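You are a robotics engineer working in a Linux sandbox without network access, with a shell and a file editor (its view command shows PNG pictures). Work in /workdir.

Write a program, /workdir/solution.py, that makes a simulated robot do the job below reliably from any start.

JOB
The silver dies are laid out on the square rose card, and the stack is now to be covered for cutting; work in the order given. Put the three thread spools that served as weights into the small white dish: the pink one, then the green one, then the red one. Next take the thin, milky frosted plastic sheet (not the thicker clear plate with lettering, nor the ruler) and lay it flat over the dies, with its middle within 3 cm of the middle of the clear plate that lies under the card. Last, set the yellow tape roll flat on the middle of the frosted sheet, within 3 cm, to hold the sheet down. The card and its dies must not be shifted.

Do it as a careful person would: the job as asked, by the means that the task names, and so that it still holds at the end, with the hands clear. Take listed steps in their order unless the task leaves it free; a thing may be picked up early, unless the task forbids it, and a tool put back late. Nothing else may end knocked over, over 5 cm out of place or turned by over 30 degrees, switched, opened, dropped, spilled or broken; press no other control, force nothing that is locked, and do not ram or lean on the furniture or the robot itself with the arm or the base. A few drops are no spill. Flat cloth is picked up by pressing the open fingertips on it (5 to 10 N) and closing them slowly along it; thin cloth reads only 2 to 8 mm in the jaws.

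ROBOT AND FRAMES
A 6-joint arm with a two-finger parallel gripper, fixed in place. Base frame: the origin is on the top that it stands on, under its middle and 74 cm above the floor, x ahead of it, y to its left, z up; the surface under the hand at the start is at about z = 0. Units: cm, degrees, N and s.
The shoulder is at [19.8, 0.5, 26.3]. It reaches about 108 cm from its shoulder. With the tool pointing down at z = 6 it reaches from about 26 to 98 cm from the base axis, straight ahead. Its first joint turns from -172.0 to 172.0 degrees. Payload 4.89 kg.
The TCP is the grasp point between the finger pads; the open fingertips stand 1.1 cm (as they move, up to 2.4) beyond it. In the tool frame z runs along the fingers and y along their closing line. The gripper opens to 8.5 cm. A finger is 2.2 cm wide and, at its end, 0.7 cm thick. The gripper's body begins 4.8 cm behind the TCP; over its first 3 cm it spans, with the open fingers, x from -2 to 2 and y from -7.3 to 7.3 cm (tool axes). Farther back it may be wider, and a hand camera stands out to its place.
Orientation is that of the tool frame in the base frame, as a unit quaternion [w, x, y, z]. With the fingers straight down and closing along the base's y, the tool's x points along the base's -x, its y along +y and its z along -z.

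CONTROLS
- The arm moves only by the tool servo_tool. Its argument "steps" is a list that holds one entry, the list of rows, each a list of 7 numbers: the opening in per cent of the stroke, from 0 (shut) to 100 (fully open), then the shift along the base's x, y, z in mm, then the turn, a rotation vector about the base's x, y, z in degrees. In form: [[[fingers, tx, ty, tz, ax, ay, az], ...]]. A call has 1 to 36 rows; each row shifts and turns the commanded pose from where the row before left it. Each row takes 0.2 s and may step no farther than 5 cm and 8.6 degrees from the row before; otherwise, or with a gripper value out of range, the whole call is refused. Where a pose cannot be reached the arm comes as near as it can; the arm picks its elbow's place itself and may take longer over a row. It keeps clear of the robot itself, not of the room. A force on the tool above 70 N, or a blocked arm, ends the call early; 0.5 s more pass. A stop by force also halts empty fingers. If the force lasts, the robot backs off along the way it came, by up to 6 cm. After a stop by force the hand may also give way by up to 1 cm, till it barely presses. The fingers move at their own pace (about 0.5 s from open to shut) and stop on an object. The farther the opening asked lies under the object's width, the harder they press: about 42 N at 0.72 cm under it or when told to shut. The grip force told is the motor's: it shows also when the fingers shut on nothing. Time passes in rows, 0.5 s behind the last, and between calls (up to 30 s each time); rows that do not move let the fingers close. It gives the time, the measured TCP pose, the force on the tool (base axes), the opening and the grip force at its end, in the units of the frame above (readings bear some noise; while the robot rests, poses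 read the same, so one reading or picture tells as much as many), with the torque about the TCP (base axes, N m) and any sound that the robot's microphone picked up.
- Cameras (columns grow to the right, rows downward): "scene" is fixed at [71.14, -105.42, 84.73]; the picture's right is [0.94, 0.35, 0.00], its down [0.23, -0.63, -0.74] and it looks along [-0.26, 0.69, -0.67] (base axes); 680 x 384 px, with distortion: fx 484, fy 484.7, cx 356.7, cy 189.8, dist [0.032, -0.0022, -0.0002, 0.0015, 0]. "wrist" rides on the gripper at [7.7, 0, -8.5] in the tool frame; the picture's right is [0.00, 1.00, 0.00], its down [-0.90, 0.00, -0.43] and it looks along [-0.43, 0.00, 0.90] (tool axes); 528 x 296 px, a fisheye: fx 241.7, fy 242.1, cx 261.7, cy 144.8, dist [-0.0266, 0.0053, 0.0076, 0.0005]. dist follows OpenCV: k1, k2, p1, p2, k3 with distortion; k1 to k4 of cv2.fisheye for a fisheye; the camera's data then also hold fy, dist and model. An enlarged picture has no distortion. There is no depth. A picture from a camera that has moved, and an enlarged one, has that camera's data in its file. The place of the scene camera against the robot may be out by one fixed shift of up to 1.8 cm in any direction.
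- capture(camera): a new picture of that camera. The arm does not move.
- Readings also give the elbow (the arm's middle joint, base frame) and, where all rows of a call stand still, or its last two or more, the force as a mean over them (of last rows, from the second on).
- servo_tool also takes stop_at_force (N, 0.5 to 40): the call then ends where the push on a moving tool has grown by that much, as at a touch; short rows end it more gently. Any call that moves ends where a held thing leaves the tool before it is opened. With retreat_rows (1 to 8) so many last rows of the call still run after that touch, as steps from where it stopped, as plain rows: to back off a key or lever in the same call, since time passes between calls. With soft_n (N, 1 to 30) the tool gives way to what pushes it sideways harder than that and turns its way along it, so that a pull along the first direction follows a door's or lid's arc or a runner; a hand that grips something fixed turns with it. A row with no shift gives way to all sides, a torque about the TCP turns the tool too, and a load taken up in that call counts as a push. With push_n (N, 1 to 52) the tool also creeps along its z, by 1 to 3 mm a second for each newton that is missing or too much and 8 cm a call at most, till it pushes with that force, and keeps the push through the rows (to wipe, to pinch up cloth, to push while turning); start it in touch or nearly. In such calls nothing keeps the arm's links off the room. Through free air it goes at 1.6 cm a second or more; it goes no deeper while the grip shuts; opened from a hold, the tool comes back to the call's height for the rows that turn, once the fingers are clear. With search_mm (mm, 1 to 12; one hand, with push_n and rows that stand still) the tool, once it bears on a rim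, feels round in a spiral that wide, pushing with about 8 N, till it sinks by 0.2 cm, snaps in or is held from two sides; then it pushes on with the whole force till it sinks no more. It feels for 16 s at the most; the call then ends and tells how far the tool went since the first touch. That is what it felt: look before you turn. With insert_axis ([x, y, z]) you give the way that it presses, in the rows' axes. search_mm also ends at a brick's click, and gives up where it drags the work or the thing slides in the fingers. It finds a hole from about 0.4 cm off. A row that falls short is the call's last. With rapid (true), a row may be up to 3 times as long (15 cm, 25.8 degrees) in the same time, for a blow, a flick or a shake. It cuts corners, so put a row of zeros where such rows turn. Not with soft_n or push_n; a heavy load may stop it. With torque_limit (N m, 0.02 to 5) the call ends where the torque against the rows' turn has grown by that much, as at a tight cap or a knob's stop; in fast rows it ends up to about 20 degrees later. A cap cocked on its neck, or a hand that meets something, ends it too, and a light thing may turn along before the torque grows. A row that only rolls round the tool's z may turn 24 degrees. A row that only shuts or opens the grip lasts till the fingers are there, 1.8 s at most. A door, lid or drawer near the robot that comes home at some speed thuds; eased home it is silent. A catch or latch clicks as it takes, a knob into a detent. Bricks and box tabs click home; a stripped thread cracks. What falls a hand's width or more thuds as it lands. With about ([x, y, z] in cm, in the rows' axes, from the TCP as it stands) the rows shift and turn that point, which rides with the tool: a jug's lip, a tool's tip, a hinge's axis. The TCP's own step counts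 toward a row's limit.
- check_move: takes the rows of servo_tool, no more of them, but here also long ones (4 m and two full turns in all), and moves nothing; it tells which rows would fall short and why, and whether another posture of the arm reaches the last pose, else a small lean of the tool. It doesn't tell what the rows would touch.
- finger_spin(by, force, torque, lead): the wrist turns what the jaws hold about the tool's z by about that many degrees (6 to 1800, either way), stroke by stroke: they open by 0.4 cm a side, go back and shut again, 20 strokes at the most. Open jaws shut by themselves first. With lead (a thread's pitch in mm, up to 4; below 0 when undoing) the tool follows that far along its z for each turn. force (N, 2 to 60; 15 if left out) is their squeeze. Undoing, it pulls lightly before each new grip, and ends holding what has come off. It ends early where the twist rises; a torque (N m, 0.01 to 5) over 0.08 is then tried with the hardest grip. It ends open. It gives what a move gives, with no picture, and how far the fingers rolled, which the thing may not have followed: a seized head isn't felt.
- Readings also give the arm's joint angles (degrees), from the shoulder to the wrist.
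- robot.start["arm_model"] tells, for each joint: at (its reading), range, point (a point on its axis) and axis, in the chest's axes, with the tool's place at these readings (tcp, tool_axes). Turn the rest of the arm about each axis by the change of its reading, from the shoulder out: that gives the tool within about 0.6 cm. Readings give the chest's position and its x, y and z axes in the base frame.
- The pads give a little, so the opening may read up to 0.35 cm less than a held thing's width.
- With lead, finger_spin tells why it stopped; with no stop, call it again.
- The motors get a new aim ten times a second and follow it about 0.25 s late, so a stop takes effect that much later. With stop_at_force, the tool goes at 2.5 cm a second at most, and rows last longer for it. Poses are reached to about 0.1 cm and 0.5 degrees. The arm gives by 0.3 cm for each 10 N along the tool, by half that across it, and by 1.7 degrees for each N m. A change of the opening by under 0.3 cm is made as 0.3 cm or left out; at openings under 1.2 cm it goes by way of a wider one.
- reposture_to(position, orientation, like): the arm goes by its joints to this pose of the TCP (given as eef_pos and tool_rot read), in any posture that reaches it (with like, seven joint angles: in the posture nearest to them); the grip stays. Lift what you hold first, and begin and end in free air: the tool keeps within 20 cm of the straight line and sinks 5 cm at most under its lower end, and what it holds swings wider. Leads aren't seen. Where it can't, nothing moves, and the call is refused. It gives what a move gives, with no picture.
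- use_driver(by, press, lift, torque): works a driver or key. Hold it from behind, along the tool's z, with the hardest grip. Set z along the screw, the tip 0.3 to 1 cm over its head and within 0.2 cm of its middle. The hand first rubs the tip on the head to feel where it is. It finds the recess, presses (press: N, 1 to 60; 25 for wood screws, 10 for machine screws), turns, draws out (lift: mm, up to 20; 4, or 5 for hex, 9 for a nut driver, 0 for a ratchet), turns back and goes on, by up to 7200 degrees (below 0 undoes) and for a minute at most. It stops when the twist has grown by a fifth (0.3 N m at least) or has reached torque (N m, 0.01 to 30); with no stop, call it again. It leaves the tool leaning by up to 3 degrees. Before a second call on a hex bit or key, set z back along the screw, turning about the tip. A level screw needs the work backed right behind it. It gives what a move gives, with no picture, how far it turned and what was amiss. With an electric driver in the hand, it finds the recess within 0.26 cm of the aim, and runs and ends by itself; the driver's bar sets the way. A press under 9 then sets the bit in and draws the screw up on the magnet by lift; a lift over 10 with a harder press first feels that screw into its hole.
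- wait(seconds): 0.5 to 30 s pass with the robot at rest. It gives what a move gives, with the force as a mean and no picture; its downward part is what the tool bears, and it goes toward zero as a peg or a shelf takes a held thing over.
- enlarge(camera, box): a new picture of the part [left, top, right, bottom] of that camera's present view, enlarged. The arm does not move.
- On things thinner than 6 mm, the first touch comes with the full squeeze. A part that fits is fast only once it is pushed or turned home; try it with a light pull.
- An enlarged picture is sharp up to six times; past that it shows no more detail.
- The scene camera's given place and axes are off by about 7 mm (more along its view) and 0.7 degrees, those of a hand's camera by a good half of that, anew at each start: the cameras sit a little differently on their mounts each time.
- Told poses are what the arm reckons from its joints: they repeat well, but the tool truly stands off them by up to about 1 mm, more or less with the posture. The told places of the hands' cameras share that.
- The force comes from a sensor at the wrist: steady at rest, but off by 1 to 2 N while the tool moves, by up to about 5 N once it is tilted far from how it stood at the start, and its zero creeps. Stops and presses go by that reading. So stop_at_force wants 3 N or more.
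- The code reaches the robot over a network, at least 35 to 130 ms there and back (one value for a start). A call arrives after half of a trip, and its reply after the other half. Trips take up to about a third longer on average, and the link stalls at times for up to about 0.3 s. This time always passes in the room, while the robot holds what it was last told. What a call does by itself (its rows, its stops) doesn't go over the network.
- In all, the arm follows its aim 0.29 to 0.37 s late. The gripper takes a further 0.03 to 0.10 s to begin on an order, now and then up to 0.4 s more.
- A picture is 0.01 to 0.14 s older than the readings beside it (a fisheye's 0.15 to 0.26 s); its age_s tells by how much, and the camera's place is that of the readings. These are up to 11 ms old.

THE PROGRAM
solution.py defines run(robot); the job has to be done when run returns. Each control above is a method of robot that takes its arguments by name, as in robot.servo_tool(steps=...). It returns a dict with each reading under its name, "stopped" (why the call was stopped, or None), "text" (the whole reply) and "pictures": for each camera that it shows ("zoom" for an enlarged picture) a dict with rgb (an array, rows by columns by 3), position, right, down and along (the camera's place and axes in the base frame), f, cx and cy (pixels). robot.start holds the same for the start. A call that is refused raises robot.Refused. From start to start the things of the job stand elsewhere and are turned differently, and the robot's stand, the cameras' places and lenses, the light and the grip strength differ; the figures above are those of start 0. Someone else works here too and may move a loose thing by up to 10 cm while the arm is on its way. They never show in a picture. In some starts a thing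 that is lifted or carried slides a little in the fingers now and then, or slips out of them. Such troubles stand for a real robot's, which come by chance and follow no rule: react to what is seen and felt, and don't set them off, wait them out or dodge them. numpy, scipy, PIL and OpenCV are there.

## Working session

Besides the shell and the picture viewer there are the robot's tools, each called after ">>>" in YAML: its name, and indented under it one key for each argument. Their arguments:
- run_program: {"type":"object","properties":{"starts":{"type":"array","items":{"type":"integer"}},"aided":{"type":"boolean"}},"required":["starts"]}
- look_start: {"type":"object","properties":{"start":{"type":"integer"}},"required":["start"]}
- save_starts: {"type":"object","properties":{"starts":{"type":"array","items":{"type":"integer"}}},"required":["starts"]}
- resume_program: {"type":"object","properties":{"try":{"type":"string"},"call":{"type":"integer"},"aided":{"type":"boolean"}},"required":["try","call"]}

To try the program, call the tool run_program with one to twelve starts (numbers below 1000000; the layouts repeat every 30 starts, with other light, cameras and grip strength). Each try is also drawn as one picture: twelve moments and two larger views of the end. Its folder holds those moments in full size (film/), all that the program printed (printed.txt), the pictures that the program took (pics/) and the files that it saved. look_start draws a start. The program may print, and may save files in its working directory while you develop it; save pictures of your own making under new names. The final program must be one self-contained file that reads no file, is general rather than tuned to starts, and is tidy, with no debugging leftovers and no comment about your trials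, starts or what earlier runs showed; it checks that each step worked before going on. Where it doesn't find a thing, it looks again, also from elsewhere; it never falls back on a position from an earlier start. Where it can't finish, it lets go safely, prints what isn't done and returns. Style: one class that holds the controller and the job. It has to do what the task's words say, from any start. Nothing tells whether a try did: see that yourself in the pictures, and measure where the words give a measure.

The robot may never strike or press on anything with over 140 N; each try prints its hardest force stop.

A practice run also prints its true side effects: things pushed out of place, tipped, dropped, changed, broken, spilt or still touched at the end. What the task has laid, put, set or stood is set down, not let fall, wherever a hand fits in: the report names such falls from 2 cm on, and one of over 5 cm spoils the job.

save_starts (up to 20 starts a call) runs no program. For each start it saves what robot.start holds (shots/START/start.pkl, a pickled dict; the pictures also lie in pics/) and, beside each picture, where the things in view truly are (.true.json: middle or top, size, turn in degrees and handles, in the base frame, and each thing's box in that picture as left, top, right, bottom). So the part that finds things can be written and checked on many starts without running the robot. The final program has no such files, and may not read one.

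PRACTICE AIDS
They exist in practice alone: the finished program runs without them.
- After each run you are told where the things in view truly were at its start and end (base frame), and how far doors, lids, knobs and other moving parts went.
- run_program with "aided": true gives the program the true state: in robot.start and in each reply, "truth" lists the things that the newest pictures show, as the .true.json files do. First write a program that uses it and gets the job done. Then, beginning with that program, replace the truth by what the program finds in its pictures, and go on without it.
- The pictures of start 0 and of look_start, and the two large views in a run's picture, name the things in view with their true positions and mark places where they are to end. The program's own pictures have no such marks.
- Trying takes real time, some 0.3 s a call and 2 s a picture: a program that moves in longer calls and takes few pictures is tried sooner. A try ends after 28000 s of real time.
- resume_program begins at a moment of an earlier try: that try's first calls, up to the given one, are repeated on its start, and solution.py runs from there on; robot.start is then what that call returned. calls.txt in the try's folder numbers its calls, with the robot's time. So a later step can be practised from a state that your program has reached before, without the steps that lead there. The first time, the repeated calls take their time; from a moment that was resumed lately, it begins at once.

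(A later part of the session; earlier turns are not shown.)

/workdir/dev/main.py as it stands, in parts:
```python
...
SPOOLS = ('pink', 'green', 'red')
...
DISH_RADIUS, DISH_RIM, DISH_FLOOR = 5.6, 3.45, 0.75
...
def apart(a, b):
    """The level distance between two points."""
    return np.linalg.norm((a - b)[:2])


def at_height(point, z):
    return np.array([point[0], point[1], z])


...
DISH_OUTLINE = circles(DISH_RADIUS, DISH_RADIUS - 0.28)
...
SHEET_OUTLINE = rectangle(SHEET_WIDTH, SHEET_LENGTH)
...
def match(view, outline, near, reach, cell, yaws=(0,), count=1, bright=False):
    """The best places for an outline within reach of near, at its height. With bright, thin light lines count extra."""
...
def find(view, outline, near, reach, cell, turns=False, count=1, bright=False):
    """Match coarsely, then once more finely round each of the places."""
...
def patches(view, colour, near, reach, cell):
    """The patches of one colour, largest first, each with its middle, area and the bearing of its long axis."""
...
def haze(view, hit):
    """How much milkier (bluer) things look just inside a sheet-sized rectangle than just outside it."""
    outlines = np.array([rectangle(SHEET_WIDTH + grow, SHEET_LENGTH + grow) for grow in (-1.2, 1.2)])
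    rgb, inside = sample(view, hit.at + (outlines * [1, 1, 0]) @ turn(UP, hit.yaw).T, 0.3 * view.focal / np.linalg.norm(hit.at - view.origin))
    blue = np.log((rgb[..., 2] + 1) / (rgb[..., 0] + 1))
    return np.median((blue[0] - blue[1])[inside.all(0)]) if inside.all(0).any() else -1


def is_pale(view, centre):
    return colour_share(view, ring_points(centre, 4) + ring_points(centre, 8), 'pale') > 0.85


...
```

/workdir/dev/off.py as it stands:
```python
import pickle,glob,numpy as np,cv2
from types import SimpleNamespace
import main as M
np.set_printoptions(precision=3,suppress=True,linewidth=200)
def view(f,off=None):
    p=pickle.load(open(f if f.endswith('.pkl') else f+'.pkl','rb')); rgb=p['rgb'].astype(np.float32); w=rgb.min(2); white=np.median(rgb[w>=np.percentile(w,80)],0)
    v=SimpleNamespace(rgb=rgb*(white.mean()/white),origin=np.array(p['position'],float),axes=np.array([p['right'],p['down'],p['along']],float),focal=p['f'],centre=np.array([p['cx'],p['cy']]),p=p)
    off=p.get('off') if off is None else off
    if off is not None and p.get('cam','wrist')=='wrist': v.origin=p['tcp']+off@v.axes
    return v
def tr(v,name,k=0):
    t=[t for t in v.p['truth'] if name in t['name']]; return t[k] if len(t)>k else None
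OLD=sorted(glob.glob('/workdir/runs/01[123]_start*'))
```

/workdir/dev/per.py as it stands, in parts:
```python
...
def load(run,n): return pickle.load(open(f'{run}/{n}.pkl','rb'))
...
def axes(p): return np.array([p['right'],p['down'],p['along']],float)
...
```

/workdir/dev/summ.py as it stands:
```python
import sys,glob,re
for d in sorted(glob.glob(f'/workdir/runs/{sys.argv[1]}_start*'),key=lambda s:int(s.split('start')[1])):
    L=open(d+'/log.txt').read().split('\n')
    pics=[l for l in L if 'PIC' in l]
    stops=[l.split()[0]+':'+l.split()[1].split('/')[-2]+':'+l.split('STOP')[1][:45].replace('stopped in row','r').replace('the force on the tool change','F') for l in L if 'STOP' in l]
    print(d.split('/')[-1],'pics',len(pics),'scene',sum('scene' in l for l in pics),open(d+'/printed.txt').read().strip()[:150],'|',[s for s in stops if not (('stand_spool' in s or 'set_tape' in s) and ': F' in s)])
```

```bash
cd /workdir/runs; python3 ../dev/summ.py 018; echo; sed -n '/^5[0-9] /,$p' 018_start35/log.txt | cut -c1-170 | head -48
```

```text
018_start30 pics 33 scene 4 Done. | ['25:stand_spool: r 7: the force on the tool chan', '47:stand_spool: r 6: the force on the tool chan', '70:stand_spool: r 5: the force on the tool chan', '112:set_tape: r 17: the force on the tool cha']
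018_start32 pics 33 scene 4 Done. | ['23:stand_spool: r 5: the force on the tool chan', '45:stand_spool: r 6: the force on the tool chan', '68:stand_spool: r 7: the force on the tool chan', '112:set_tape: r 15: the force on the tool cha']
018_start33 pics 32 scene 4 Done. | ['23:stand_spool: r 7: the force on the tool chan', '45:stand_spool: r 7: the force on the tool chan', '68:stand_spool: r 7: the force on the tool chan', '110:set_tape: r 15: the force on the tool cha']
018_start34 pics 33 scene 4 Done. | ['25:stand_spool: r 8: the force on the tool chan', '48:stand_spool: r 6: the force on the tool chan', '71:stand_spool: r 6: the force on the tool chan', '113:set_tape: r 15: the force on the tool cha']
018_start35 pics 39 scene 3 Not done: putting the spools into the dish, laying the sheet on the dies, setting the tape roll on the sheet (the red spool could not be put into the  | ['23:stand_spool: r 5: the force on the tool chan', '45:stand_spool: r 5: the force on the tool chan', '104:take_spool: r 5: the force on the tool chan', '112:take_spool: r 5: the force on the tool chan', '120:take_spool: r 6: the force on the tool chan']
018_start36 pics 32 scene 4 Done. | ['22:stand_spool: r 5: the force on the tool chan', '45:stand_spool: r 7: the force on the tool chan', '68:stand_spool: r 8: the force on the tool chan', '110:set_tape: r 14: the force on the tool cha']
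018_start37 pics 33 scene 4 Done. | ['25:stand_spool: r 5: the force on the tool chan', '48:stand_spool: r 6: the force on the tool chan', '71:stand_spool: r 5: the force on the tool chan', '113:set_tape: r 16: the force on the tool cha']
018_start39 pics 26 scene 3 Not done: laying the sheet on the dies, setting the tape roll on the sheet (it found no way there; nothing moved). | ['29:stand_spool: r 6: the force on the tool chan', '52:stand_spool: r 6: the force on the tool chan', '75:stand_spool: r 5: the force on the tool chan']
018_start40 pics 30 scene 3 Not done: laying the sheet on the dies, setting the tape roll on the sheet (the sheet could not be laid on the dies). | ['23:stand_spool: r 4: the force on the tool chan', '45:stand_spool: r 6: the force on the tool chan', '68:stand_spool: r 4: the force on the tool chan']
018_start41 pics 33 scene 4 Done. | ['25:stand_spool: r 4: the force on the tool chan', '48:stand_spool: r 7: the force on the tool chan', '71:stand_spool: r 6: the force on the tool chan', '113:set_tape: r 15: the force on the tool cha']
018_start43 pics 23 scene 3 Not done: laying the sheet on the dies, setting the tape roll on the sheet (it found no way there; nothing moved). | ['23:stand_spool: r 7: the force on the tool chan', '46:stand_spool: r 6: the force on the tool chan', '69:stand_spool: r 6: the force on the tool chan']
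018_start44 pics 33 scene 4 Done. | ['25:stand_spool: r 4: the force on the tool chan', '48:stand_spool: r 6: the force on the tool chan', '71:stand_spool: r 4: the force on the tool chan', '113:set_tape: r 15: the force on the tool cha']

50 clear_spools/spools_in_dish/locate/look/swing 67.7 p [56.17, -4.69, 27.02] F [-0.6, -0.2, -0.9] gap 8.48 
51 clear_spools/spools_in_dish/locate/look/picture PIC wrist
      find 5.6 [63.96 -5.79]0:0.66 [63.51 -7.92]0:0.15 [61.76 -6.15]0:0.13
   see dish [(array([63.96, -5.79,  3.45]), 0.0, 0.66)]
      find 1.4 [63.87 -7.41]0:0.95 [65.48 -4.99]0:0.93 [62.72 -7.1 ]0:0.17 [66.47 -5.26]0:0.15
52 clear_spools/take_spool/locate/look/swing 69.5 p [58.62, -43.51, 26.99] F [-0.2, -0.4, -0.4] gap 8.48 
53 clear_spools/take_spool/locate/look/picture PIC wrist
      find 1.4 [ 66.21 -41.32]0:0.73 [ 65.1  -41.24]0:0.20 [ 64.45 -41.24]0:0.19 [ 66.83 -40.85]0:0.16
   see red [(array([ 66.21, -41.32,   5.  ]), 0.0, 0.73)]
54 clear_spools/take_spool/move 71.8 p [66.31, -41.16, 12.0] F [-0.3, 0.3, -0.1] gap 4.68 
55 clear_spools/take_spool/spot/picture PIC wrist
      find 1.4 [ 66.27 -41.01]0:0.80 [ 66.74 -43.69]0:0.25 [ 64.79 -39.56]0:0.21 [ 67.71 -43.81]0:0.20
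   see red [(array([ 66.27, -41.01,   5.  ]), 0.0, 0.8)]
56 clear_spools/take_spool/move 72.9 p [66.27, -41.1, 10.97] F [-0.4, -0.1, 0.0] gap 4.68 
57 clear_spools/take_spool/move 76.0 p [66.27, -40.92, 4.98] F [0.0, -0.4, -0.6] gap 4.68 
58 _run_code/clear_spools/take_spool/picture PIC wrist
      find 1.4 [ 66.28 -40.96]0:0.70 [ 66.48 -41.97]0:0.17 [ 67.15 -40.43]0:0.17 [ 65.6  -40.91]0:0.15
59 clear_spools/take_spool/move 77.2 p [66.26, -41.01, 5.02] F [0.1, 0.0, -0.7] gap 4.68 
60 clear_spools/take_spool/set_gap 79.0 p [66.26, -41.01, 5.05] F [-0.4, -0.5, -0.6] gap 2.76 
      SPOOLS [([65.5, -4.8, 2.9], 0), ([63.9, -7.2, 2.9], 0), ([66.3, -41.0, 2.8], 1)]
61 clear_spools/take_spool/rise/move 80.5 p [66.26, -40.97, 11.24] F [-0.4, -0.5, -0.7] gap 2.76 
      SPOOLS [([65.5, -4.8, 2.9], 0), ([63.9, -7.2, 2.9], 0), ([66.3, -41.0, 9.0], 1)]
62 clear_spools/stand_spool/move 84.2 p [64.03, -5.76, 12.04] F [-0.6, -0.5, -0.7] gap 2.76 
      SPOOLS [([65.5, -4.8, 2.9], 0), ([63.9, -7.2, 2.9], 0), ([64.0, -5.8, 9.8], 1)]
63 clear_spools/stand_spool/spot/picture PIC wrist
      find 5.6 [63.99 -5.64]0:0.54 [73.54 -0.65]0:0.16 [ 70.77 -10.81]0:0.14
   see dish [(array([63.99, -5.64,  3.45]), 0.0, 0.54)]
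64 clear_spools/stand_spool/move 85.4 p [62.07, -4.24, 10.97] F [0.5, 0.0, -0.5] gap 2.76 
      SPOOLS [([65.5, -4.8, 2.9], 0), ([63.9, -7.2, 2.9], 0), ([62.1, -4.2, 8.7], 1)]
65 clear_spools/stand_spool/move 88.2 p [62.13, -4.37, 6.21] F [-0.2, -0.1, -0.5] gap 2.76 
      SPOOLS [([65.5, -4.8, 2.9], 0), ([63.9, -7.2, 2.9], 0), ([62.1, -4.4, 4.0], 1)]
66 clear_spools/stand_spool/spot/picture PIC wrist
      find 5.6 [64.09 -5.71]0:0.48 [65.61 -4.15]0:0.12 [ 56.7  -11.38]0:0.10
   see dish []
67 clear_spools/stand_spool/rise/move 89.8 p [62.04, -4.34, 12.01] F [0.0, 0.0, -0.9] gap 2.76 
      SPOOLS [([65.5, -4.8, 2.9], 0), ([63.9, -7.2, 2.9], 0), ([62.0, -4.3, 9.8], 1)]
68 clear_spools/stand_spool/move 90.7 p [64.06, -5.69, 11.95] F [-0.3, 0.2, -1.0] gap 2.76 
      SPOOLS [([65.5, -4.8, 2.9], 0), ([63.9, -7.2, 2.9], 0), ([64.1, -5.7, 9.7], 1)]
69 clear_spools/stand_spool/spot/picture PIC wrist
      SPOOLS [([65.5, -4.8, 2.9], 0), ([63.9, -7.2, 2.9], 0), ([64.0, -5.7, 9.8], 1)]
      find 5.6 [63.98 -5.68]0:0.53 [73.45 -0.52]0:0.17 [ 70.76 -10.71]0:0.14
   see dish [(array([63.98, -5.68,  3.45]), 0.0, 0.53)]
70 clear_spools/stand_spool/move 91.9 p [61.88, -4.25, 11.0] F [-0.4, -0.2, -0.6] gap 2.76 
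      SPOOLS [([65.5, -4.8, 2.9], 0), ([63.9, -7.2, 2.9], 0), ([61.9, -4.2, 8.8], 1)]
71 clear_spools/stand_spool/move 94.7 p [62.03, -4.24, 6.19] F [-0.2, -0.1, -0.1] gap 2.76 
      SPOOLS [([65.5, -4.8, 2.9], 0), ([63.9, -7.2, 2.9], 0), ([62.0, -4.2, 4.0], 1)]
72 clear_spools/stand_spool/spot/picture PIC wrist
      find 5.6 [64.08 -5.7 ]0:0.48 [65.48 -3.98]0:0.12 [ 56.61 -11.34]0:0.10
```

```bash
cd /workdir/runs && for s in 39 43 40; do echo == $s; sed -n '/cover_dies/,$p' 018_start$s/log.txt | cut -c1-190 | head -32; done
```

```text
== 39
82 cover_dies/locate/places_to_look/hints/picture PIC scene
offset [  0.14  -3.15 -11.3 ] cpu 6.4049750990000005
== 43
76 cover_dies/locate/places_to_look/hints/picture PIC scene
offset [  0.12  -2.92 -11.44] cpu 5.7443707569999995
== 40
75 cover_dies/locate/places_to_look/hints/picture PIC scene
76 cover_dies/locate/look/swing 101.3 p [84.1, -52.81, 24.64] F [0.9, 1.0, -0.5] gap 8.48 
77 cover_dies/locate/look/picture PIC wrist
      find 11.4 [ 92.03 -75.35]92:0.19 [ 90.38 -56.47]-0:0.18
      find 11.4 [ 90.35 -56.48]-0:0.35 [ 92.06 -75.3 ]93:0.25
   see sheet []
78 cover_dies/locate/look/swing 105.0 p [101.27, -13.18, 24.64] F [0.9, 0.5, -0.4] gap 8.48 
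79 cover_dies/locate/look/picture PIC wrist
      find 11.4 [106.4  -19.54]0:0.31 [106.45  -9.61]-0:0.23
      find 11.4 [106.38 -19.55]0:0.45 [106.44  -9.54]0:0.30
   see sheet []
80 cover_dies/locate/look/swing 109.6 p [97.63, -26.63, 22.31] F [0.9, 1.5, -1.4] gap 8.48 
81 cover_dies/locate/look/picture PIC wrist
      find 11.4 [101.69 -26.65]180:0.25 [120.91 -25.66]90:0.24
      find 11.4 [ 99.71 -26.75]0:0.25 [109.69 -31.11]86:0.24
   see sheet []
82 cover_dies/locate/look/swing 114.5 p [62.18, -20.87, 26.97] F [0.7, -0.1, 0.1] gap 8.48 
83 cover_dies/locate/look/picture PIC wrist
      find 11.4 [ 62.03 -23.  ]91:0.23 [ 58.2  -16.52]2:0.16
      find 11.4 [ 61.79 -22.97]91:0.33 [ 67.34 -35.65]91:0.26
   see sheet []
84 cover_dies/locate/look/swing 117.9 p [58.62, -19.16, 27.05] F [0.2, 0.7, 0.4] gap 8.48 
85 cover_dies/locate/look/picture PIC wrist
      find 11.4 [ 62.   -23.03]91:0.24 [ 58.29 -16.53]0:0.16
      find 11.4 [ 62.88 -22.97]91:0.35 [ 58.   -19.36]1:0.31
   see sheet []
86 cover_dies/locate/look/swing 121.7 p [48.86, -36.06, 27.02] F [0.8, 0.7, 0.9] gap 8.48 
87 cover_dies/locate/look/picture PIC wrist
      find 11.4 [ 65.21 -42.61]178:0.42 [ 56.03 -42.43]0:0.27
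      find 11.4 [ 65.21 -42.59]178:0.65 [ 56.02 -42.41]0:0.48
   see sheet [(array([ 64.77, -42.38,   0.75]), 178.0, 0.42)]
88 cover_dies/locate/look/swing 125.5 p [63.17, -41.19, 26.96] F [0.2, 0.8, 1.3] gap 8.48 
```

```bash
cd /workdir/dev && cat t_hint.py | head -30; cat mont.py; cat > t_h2.py <<'E'
from off import *
import sys
from main import *
import glob
for d in sorted(glob.glob('/workdir/runs/01[5-8]_start*')):
    for f in sorted(glob.glob(d+'/p*.pkl')):
        p=pickle.load(open(f,'rb'))
        if p['cam']=='scene' and 'cover' in p['who']:
            v=view(f); middle = v.origin - v.axes[2] * v.origin[2] / v.axes[2, 2]
            t=tr(v,'shim'); 
            found = match(v, SHEET_OUTLINE, middle, 65, 0.35, range(0, 180, 3), 30)
            ok=[s for s in found if is_pale(v,s.at) and 35<apart(s.at,np.array([6,0,0]))<115]
            print(d[-12:],t and t['centre'],' | '.join(f"{'*' if t and apart(s.at,np.array(t['centre']))<4 else ''}{s.at[0]:.0f},{s.at[1]:.0f} s{s.score:.2f} h{haze(v,s):.3f}" for s in ok[:6]))
            if 'start40' in d: cv2.imwrite('/workdir/pics/a.png',np.clip(v.rgb[...,::-1],0,255).astype(np.uint8)); print(v.rgb.shape)
            break
E
python3 t_h2.py
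```

```text
from off import *
import json
for s in range(40):
    st=pickle.load(open(f'/workdir/shots/{s}/start.pkl','rb')); p=st['pictures']['scene']; T=json.load(open(f'/workdir/shots/{s}/pics/000_scene.true.json'))['things']
    K=np.array([[p['f'],0,p['cx']],[0,p['fy'],p['cy']],[0,0,1]]); K2=K.copy(); K2[1,1]=p['f']; q=dict(p,rgb=cv2.undistort(p['rgb'],K,np.array(p['dist']),None,K2))
    class R:
        start=st
        def enlarge(**k): return {'pictures':{'zoom':q}}
    j=M.DieCoverer(R); o=[]; mid=p['position']-p['along']*p['position'][2]/p['along'][2]
    for name,t,k in(('plate','stack',0),('dish','dish',0),('tape','washi',0),('sheet','shim',0)):
        t=[a for a in T if t in a['name']]
        if len(t)<=k: o.append('-'); continue
        c=np.array(t[k].get('centre') or t[k]['top']); o.append(name+str([round(M.apart(h,c)) for h in j.hints(name)]).replace(' ','')+('!' if M.apart(mid,c)>55 else ''))
    print(s,*o)
import pickle,cv2,numpy as np,sys,glob,os
def L(n):
    if n.endswith('.png'): return cv2.imread(n)
    return np.ascontiguousarray(pickle.load(open(n if n.endswith('.pkl') else n+'.pkl','rb'))['rgb'][...,::-1])
def mont(names,out,cols=3,scale=1):
    ims=[L(n) if isinstance(n,str) else n for n in names]
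    for i,n in zip(ims,names):
        if isinstance(n,str): cv2.putText(i,'/'.join(n.split('/')[-3:])[-40:],(3,14),0,.45,(0,255,255))
    H=max(i.shape[0] for i in ims); W=max(i.shape[1] for i in ims)
    ims=[np.pad(i,((0,H-i.shape[0]),(0,W-i.shape[1]),(0,0))) for i in ims]
    while len(ims)%cols: ims.append(ims[0]*0)
    m=np.vstack([np.hstack(ims[r:r+cols]) for r in range(0,len(ims),cols)])
    if scale!=1: m=cv2.resize(m,None,fx=scale,fy=scale,interpolation=cv2.INTER_AREA)
    cv2.imwrite(out,m)
if __name__=='__main__':
    mont(sys.argv[3:],'/workdir/pics/a.png',int(sys.argv[1]),float(sys.argv[2]))
s/015_start1 [27.6, -61.0, 0.0] 1,-40 s0.77 h-0.016 | 0,-59 s0.69 h-0.016 | 14,-81 s0.63 h-0.004 | *28,-62 s0.60 h0.015 | 8,-39 s0.58 h-0.003 | -6,-40 s0.58 h0.010
/015_start12 [22.6, -61.0, 0.0] -8,-60 s0.68 h-0.022 | -5,-42 s0.67 h-0.022 | 73,-83 s0.46 h0.011 | 110,-24 s0.44 h-0.008 | *21,-63 s0.43 h0.005 | 1,-42 s0.38 h-0.009
s/016_start1 [27.6, -61.0, 0.0] 1,-40 s0.77 h-0.016 | 0,-59 s0.67 h-0.016 | 13,-80 s0.64 h-0.004 | *28,-62 s0.60 h0.015 | 8,-39 s0.59 h-0.004 | -6,-40 s0.58 h0.010
/016_start12 [22.6, -61.0, 0.0] -6,-42 s0.69 h-0.017 | -8,-60 s0.68 h-0.019 | 73,-83 s0.46 h0.015 | 110,-24 s0.44 h-0.006 | *21,-63 s0.42 h0.006 | 0,-39 s0.39 h-0.011
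s/016_start8 [17.6, -61.0, 0.0] *20,-61 s0.47 h0.019 | -4,-41 s0.46 h-0.024 | 88,-57 s0.44 h0.005 | -8,-59 s0.44 h-0.002 | 6,-36 s0.41 h-0.019 | 61,-20 s0.41 h-0.002
s/017_start1 [27.6, -61.0, 0.0] 1,-40 s0.77 h-0.015 | 0,-59 s0.68 h-0.017 | 14,-81 s0.62 h-0.001 | *28,-62 s0.60 h0.015 | 8,-39 s0.58 h-0.002 | -6,-40 s0.58 h0.013
/017_start12 [22.6, -61.0, 0.0] -6,-42 s0.68 h-0.016 | -8,-60 s0.68 h-0.019 | 73,-83 s0.46 h0.017 | 110,-24 s0.44 h-0.006 | *21,-63 s0.42 h0.007 | 0,-39 s0.40 h-0.011
/017_start19 [22.6, -61.0, 0.0] -4,-34 s0.68 h-0.032 | -6,-58 s0.58 h-0.011 | *22,-60 s0.47 h0.013 | 3,-36 s0.46 h-0.007 | -12,-36 s0.45 h-0.009 | 88,6 s0.42 h0.008
s/017_start8 [17.6, -61.0, 0.0] *20,-61 s0.47 h0.019 | -4,-41 s0.46 h-0.019 | -7,-59 s0.45 h-0.002 | 88,-57 s0.43 h0.004 | 6,-36 s0.41 h-0.016 | 61,-20 s0.40 h-0.003
/018_start30 [22.6, -61.0, 0.0] -6,-56 s0.58 h-0.020 | *23,-58 s0.53 h0.013 | -13,-35 s0.46 h-0.014 | -13,-53 s0.38 h0.003 | 2,-35 s0.38 h-0.007 | 67,6 s0.37 h0.000
/018_start32 [22.6, -61.0, 0.0] -10,-62 s0.59 h-0.008 | 90,-59 s0.54 h0.008 | 19,-64 s0.48 h0.013 | 9,-60 s0.41 h0.003 | 85,-12 s0.40 h0.000 | -3,-60 s0.39 h0.006
/018_start33 [17.6, -61.0, 0.0] 4,-38 s0.67 h-0.005 | *20,-62 s0.63 h0.009 | 92,-58 s0.44 h0.045 | 64,-20 s0.44 h0.000 | 2,-57 s0.42 h-0.001 | 11,-57 s0.42 h0.003
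/018_start34 [27.6, -61.0, 0.0] -4,-57 s0.65 h-0.009 | *25,-59 s0.59 h0.017 | -11,-36 s0.51 h-0.013 | 91,8 s0.44 h0.007 | 5,-35 s0.43 h-0.003 | 72,4 s0.40 h0.002
/018_start36 [22.6, -61.0, 0.0] -6,-37 s0.68 h-0.025 | *21,-61 s0.63 h0.016 | -8,-59 s0.61 h-0.009 | -15,-34 s0.56 h-0.003 | 92,-56 s0.54 h0.014 | 1,-36 s0.51 h-0.001
/018_start37 [22.6, -61.0, 0.0] -6,-59 s0.64 h-0.016 | *22,-61 s0.51 h0.019 | 93,-56 s0.47 h0.028 | -9,-35 s0.45 h-0.011 | 91,4 s0.38 h0.019 | 4,-57 s0.33 h0.003
/018_start39 [22.6, -61.0, 0.0] -3,-35 s0.65 h-0.029 | -6,-60 s0.64 h-0.013 | 3,-37 s0.55 h-0.003 | 91,3 s0.53 h0.007 | *22,-62 s0.51 h0.011 | 92,-57 s0.48 h0.005
/018_start40 [22.6, -61.0, 0.0] -3,-40 s0.58 h-0.032 | -6,-60 s0.53 h-0.007 | 50,-91 s0.51 h-0.010 | 93,-59 s0.50 h-0.005 | 112,-15 s0.49 h0.004 | 112,-31 s0.45 h0.003
(385, 680, 3)
/018_start41 [17.6, -61.0, 0.0] -14,-55 s0.62 h-0.006 | 15,-58 s0.51 h0.013 | -20,-30 s0.47 h-0.004 | 86,9 s0.42 h0.017 | -3,-67 s0.40 h-0.004 | 86,-33 s0.36 h0.000
/018_start43 [22.6, -61.0, 0.0] 1,-36 s0.66 h-0.045 | 7,-38 s0.57 h-0.003 | -20,-33 s0.55 h-0.009 | *24,-62 s0.54 h0.012 | -13,-36 s0.54 h-0.001 | 96,-57 s0.53 h0.040
/018_start44 [17.6, -61.0, 0.0] -10,-58 s0.73 h-0.018 | *18,-60 s0.55 h0.016 | 82,7 s0.45 h0.009 | -14,-34 s0.45 h-0.005 | 87,-56 s0.42 h0.006 | 76,4 s0.40 h0.005
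```

View /workdir/pics/a.png

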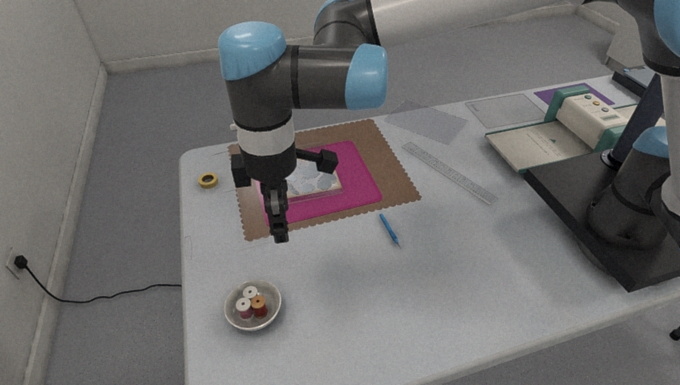

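```bash
cd /workdir/dev && cat > t_h3.py <<'E'
from off import *
from main import *
f=sorted(glob.glob('/workdir/runs/018_start40/p075.pkl'))[0]
v=view(f); middle = v.origin - v.axes[2] * v.origin[2] / v.axes[2, 2]; print(v.origin,middle)
c=np.array([22.6,-61,0])
found = match(v, SHEET_OUTLINE, middle, 65, 0.35, range(0, 180, 3), 30)
for i,s in enumerate(found):
    if apart(s.at,c)<14: print(i,s.at,s.yaw,s.score,is_pale(v,s.at),haze(v,s))
print([round(float(s.score),2) for s in found])
s=match(v,SHEET_OUTLINE,c,4,0.35,range(30,46,3))[0]; print(s,is_pale(v,s.at),haze(v,s))
for k in range(0,40,4):
    st=pickle.load(open(f'/workdir/shots/{k}/start.pkl','rb')); print(st['eef_pos'],st['tool_rot'],np.round(st['pictures']['scene']['position']))
E
python3 t_h3.py
```

```text
[80.54 39.61 78.22] [ 55.304 -38.112   0.   ]
17 [ 27.738 -61.839   0.   ] 90 0.38170177 True 0.007102042
28 [ 17.565 -61.779   0.   ] 87 0.32940355 True 0.0031436356
[0.58, 0.53, 0.51, 0.5, 0.49, 0.47, 0.45, 0.43, 0.42, 0.41, 0.41, 0.41, 0.41, 0.4, 0.39, 0.39, 0.39, 0.38, 0.38, 0.38, 0.36, 0.36, 0.34, 0.34, 0.34, 0.34, 0.33, 0.33, 0.33, 0.33]
namespace(at=array([ 22.846, -62.223,   0.   ]), yaw=39, score=np.float32(0.3658743)) True 0.014419563
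[21.47, -54.48, 25.37] [0.0, 0.0, 1.0, 0.0] [  71. -105.   85.]
[21.03, -42.59, 35.64] [0.0, 0.0, 1.0, 0.0] [138. -12.  72.]
[19.13, -46.09, 35.3] [0.0, 0.0, 1.0, 0.0] [108.   3.  81.]
[19.23, -61.7, 29.96] [-0.001, 0.0, 1.0, 0.0] [74. 46. 67.]
[49.77, 4.49, 34.33] [0.0, 0.0, 1.0, 0.0] [  75. -101.   91.]
[50.19, -15.17, 25.76] [0.001, 0.0, 1.0, 0.0] [ 86. -78. 101.]
[13.28, -41.44, 27.94] [0.0, 0.0, 1.0, 0.0] [  83. -112.   70.]
[47.5, -4.91, 25.23] [0.0, 0.0, 1.0, 0.0] [113. -36. 103.]
[43.5, -22.61, 27.09] [0.001, 0.0, 1.0, 0.0] [137.  -1. 114.]
[35.75, -35.63, 34.0] [-0.001, -0.001, 1.0, -0.001] [117. -33.  89.]
```

```bash
cd /workdir/runs && for d in 016_start1 016_start12 018_start32 018_start37 018_start44 018_start41 018_start34; do echo $d $(awk '/take_sheet|lay_sheet/{c=$1; n=split($2,a,"/"); w=a[n]} /MOVED frosted/{printf "%s:%s%s%s%s ", c, $5,$6,$7,$8}' $d/log.txt | tr -d '()[]'); done; cd ../dev; python3 mont.py 3 0.5 ../runs/018_start35/p063 ../runs/018_start35/p066 ../runs/018_start35/p051
```

```text
016_start1 85:27.6,-61.0,0.1,38.0, 86:27.6,-60.9,4.0,38.0, 87:30.8,-51.9,10.0,38.0, 88:70.5,-48.6,12.0,-6.0, 89:70.4,-48.7,6.0,-6.0, 90:70.6,-48.7,3.2,-6.0, 91:70.5,-48.7,2.8,-6.0, 92:70.7,-48.6,2.1,-6.0, 93:71.0,-48.5,1.5,-7.0, 94:70.9,-48.5,0.7,-7.0,
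016_start12 84:22.6,-61.0,0.1,38.0, 85:22.6,-60.9,4.1,38.0, 86:25.7,-52.0,10.1,38.0, 87:65.5,-48.5,12.0,-4.0, 88:65.4,-48.4,6.0,-4.0, 89:65.5,-48.5,3.0,-4.0, 90:65.5,-48.5,2.8,-4.0, 91:65.6,-48.5,2.1,-5.0, 92:65.7,-48.4,1.5,-5.0, 93:65.5,-48.4,0.7,-5.0,
018_start32 84:22.6,-61.0,0.1,38.0, 85:22.7,-61.0,4.0,38.0, 86:25.5,-51.9,10.1,39.0, 87:64.7,-48.4,11.9,-1.0, 88:64.9,-48.3,6.1,-2.0, 89:65.2,-48.6,3.2,-3.0, 90:65.6,-48.8,2.7,-6.0, 91:65.8,-48.8,2.0,-6.0, 92:66.0,-48.8,1.5,-6.0, 93:65.9,-48.9,0.7,-6.0,
018_start37 85:22.6,-61.0,0.1,38.0, 86:22.5,-60.9,4.1,39.0, 87:25.6,-52.0,10.0,39.0, 88:65.4,-48.1,11.9,-1.0, 89:65.4,-48.1,5.9,-1.0, 90:65.4,-48.2,3.2,-1.0, 91:65.7,-48.3,2.8,-3.0, 92:65.9,-48.4,2.0,-4.0, 93:66.1,-48.3,1.4,-4.0, 94:65.9,-48.3,0.7,-5.0,
018_start44 85:17.6,-60.9,0.1,38.0, 86:17.6,-60.9,4.0,38.0, 87:20.6,-51.8,10.0,38.0, 88:60.3,-48.4,11.9,-1.0, 89:60.2,-48.5,6.0,-1.0, 90:60.3,-48.5,3.3,-1.0, 91:60.8,-48.8,2.7,-5.0, 92:60.9,-48.8,2.0,-5.0, 93:61.0,-48.7,1.5,-5.0, 94:60.8,-48.8,0.7,-5.0,
018_start41 85:17.6,-61.0,0.1,38.0, 86:17.7,-61.0,4.0,38.0, 87:21.0,-52.0,10.1,38.0, 88:60.4,-48.3,12.0,-2.0, 89:60.4,-48.3,5.9,-2.0, 90:60.5,-48.4,3.2,-2.0, 91:60.5,-48.4,2.9,-2.0, 92:60.5,-48.4,2.1,-2.0, 93:60.7,-48.3,1.5,-2.0, 94:60.3,-48.3,0.7,-4.0,
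018_start34 85:27.6,-61.0,0.1,39.0, 86:27.5,-60.9,4.0,38.0, 87:30.5,-52.0,10.0,38.0, 88:69.6,-48.6,12.0,-1.0, 89:69.8,-48.5,6.1,-1.0, 90:69.8,-48.5,3.3,-1.0, 91:69.8,-48.5,2.9,-1.0, 92:69.8,-48.4,2.2,-1.0, 93:69.9,-48.4,1.6,-1.0, 94:69.8,-48.5,0.7,0.0,
```

View /workdir/pics/a.png

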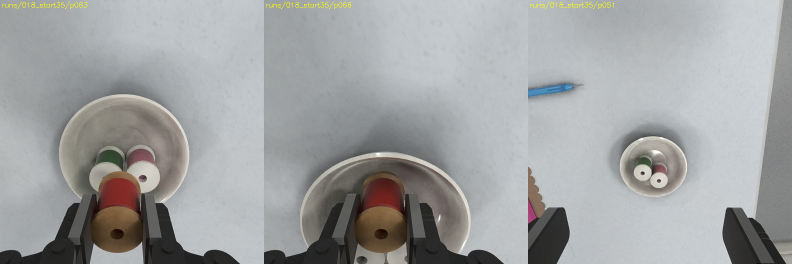

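```bash
cd /workdir/runs && grep -h -o 'gap [0-9.]* gf [0-9.]*' 01[23]_start*/log.txt | awk '{printf "%.1f %d\n",$2,$4}' | sort -n | uniq -c | awk '{printf "%s:%s(%s) ",$2,$3,$1}' | cut -c1-900; echo; cd ../dev; cat > t_dish.py <<'E'
from off import *
from main import *
import glob
for d in sorted(glob.glob('/workdir/runs/01[78]_start*')):
    o=[];lo=[]
    for f in sorted(glob.glob(d+'/p*.pkl')):
        p=pickle.load(open(f,'rb'))
        if p['cam']=='wrist' and 'spools_in_dish' in p['who']:
            v=view(f); c=at_height(p['seen']['dish'][0],2.5)
            o.append([round(sum(q.area for q in patches(v,k,c,DISH_RADIUS-1,0.06)),1) for k in SPOOLS])
        if 'stand_spool' in p['who'] and p['tcp'][2]<8:
            v=view(f); lo.append(round(float(find(v,DISH_OUTLINE,p['seen']['dish'][0],0.6,0.15)[0].score),2))
    print(d[-10:],o[:3],lo[:3])
E
python3 t_dish.py
```

```text
0.1:13(9) 0.1:14(16) 0.1:15(24) 0.1:16(5) 0.1:18(9) 0.1:19(17) 0.1:20(18) 0.1:21(13) 0.1:22(6) 0.1:24(12) 0.1:25(15) 0.1:29(4) 0.1:30(28) 0.1:31(13) 0.1:32(4) 0.1:33(5) 1.5:0(22) 2.7:19(2) 2.7:20(20) 2.7:21(2) 2.7:25(5) 2.7:26(1) 2.7:28(2) 2.7:29(10) 2.7:30(3) 2.7:34(9) 2.7:35(6) 2.8:18(18) 2.8:19(23) 2.8:20(55) 2.8:21(24) 2.8:22(5) 2.8:23(25) 2.8:24(43) 2.8:25(54) 2.8:26(30) 2.8:27(5) 2.8:28(5) 2.8:29(49) 2.8:30(3) 2.8:33(27) 2.8:34(55) 2.8:35(31) 2.8:36(13) 2.8:37(3) 3.6:0(154) 3.8:0(61) 3.9:0(36) 4.7:0(264) 4.7:17(6) 4.7:18(4) 4.7:19(2) 4.7:24(6) 4.7:32(14) 4.7:33(1) 4.7:38(6) 4.8:19(2) 4.8:20(7) 4.8:21(3) 4.8:23(11) 4.8:24(2) 4.8:25(4) 4.8:26(1) 4.8:29(6) 4.8:33(6) 4.8:35(5) 4.8:36(1) 4.9:20(5) 4.9:21(3) 4.9:22(4) 4.9:24(6) 4.9:27(6) 4.9:35(2) 4.9:36(6) 4.9:37(2) 4.9:38(2) 5.0:0(100) 5.1:0(10) 5.9:0(15) 6.0:0(51) 6.8:0(88) 8.5:0(286) 

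017_start1 [[2.2, 0, 0], [1.9, 0.4, 0], [1.4, 0.1, 0.4]] [0.58, 0.48, 0.47]
17_start12 [[2.4, 0, 0], [2.2, 0.7, 0], [0.8, 0.3, 0.8]] [0.53, 0.49, 0.48]
17_start19 [[2.4, 0, 0], [2.0, 0.8, 0], [1.8, 0.1, 0]] [0.48, 0.45, 0.47]
017_start8 [[2.2, 0, 0], [1.9, 0.3, 0], [1.9, 0, 0]] [0.46, 0.41, 0.44]
18_start30 [[2.5, 0, 0], [2.4, 1.0, 0], [0.7, 0.5, 1.0]] [0.47, 0.45, 0.45]
18_start32 [[2.4, 0, 0], [2.2, 0.5, 0], [1.8, 0, 0.1]] [0.52, 0.46, 0.45]
18_start33 [[2.4, 0, 0], [2.2, 0.9, 0], [1.0, 0.4, 0.9]] [0.51, 0.49, 0.48]
18_start34 [[2.4, 0, 0], [2.2, 1.2, 0], [1.7, 0.5, 0.1]] [0.52, 0.46, 0.46]
18_start35 [[2.3, 0, 0], [2.1, 0.6, 0]] [0.55, 0.43, 0.48]
18_start36 [[2.1, 0, 0], [1.8, 0, 0], [1.8, 0, 0]] [0.49, 0.47, 0.47]
18_start37 [[2.1, 0, 0], [1.9, 1.0, 0], [1.0, 0.5, 0.6]] [0.5, 0.47, 0.48]
18_start39 [[2.3, 0, 0], [2.1, 0.8, 0], [1.4, 0.5, 0.4]] [0.51, 0.44, 0.47]
18_start40 [[2.1, 0, 0], [1.9, 1.1, 0], [1.2, 0.7, 0.5]] [0.45, 0.43, 0.43]
18_start41 [[2.3, 0, 0], [2.1, 0.5, 0], [1.7, 0, 0.2]] [0.54, 0.48, 0.48]
18_start43 [[2.2, 0, 0], [2.0, 0.6, 0], [1.5, 0.4, 0.4]] [0.53, 0.46, 0.46]
18_start44 [[2.4, 0, 0], [2.2, 1.3, 0], [1.6, 0.9, 0.4]] [0.53, 0.49, 0.48]
```

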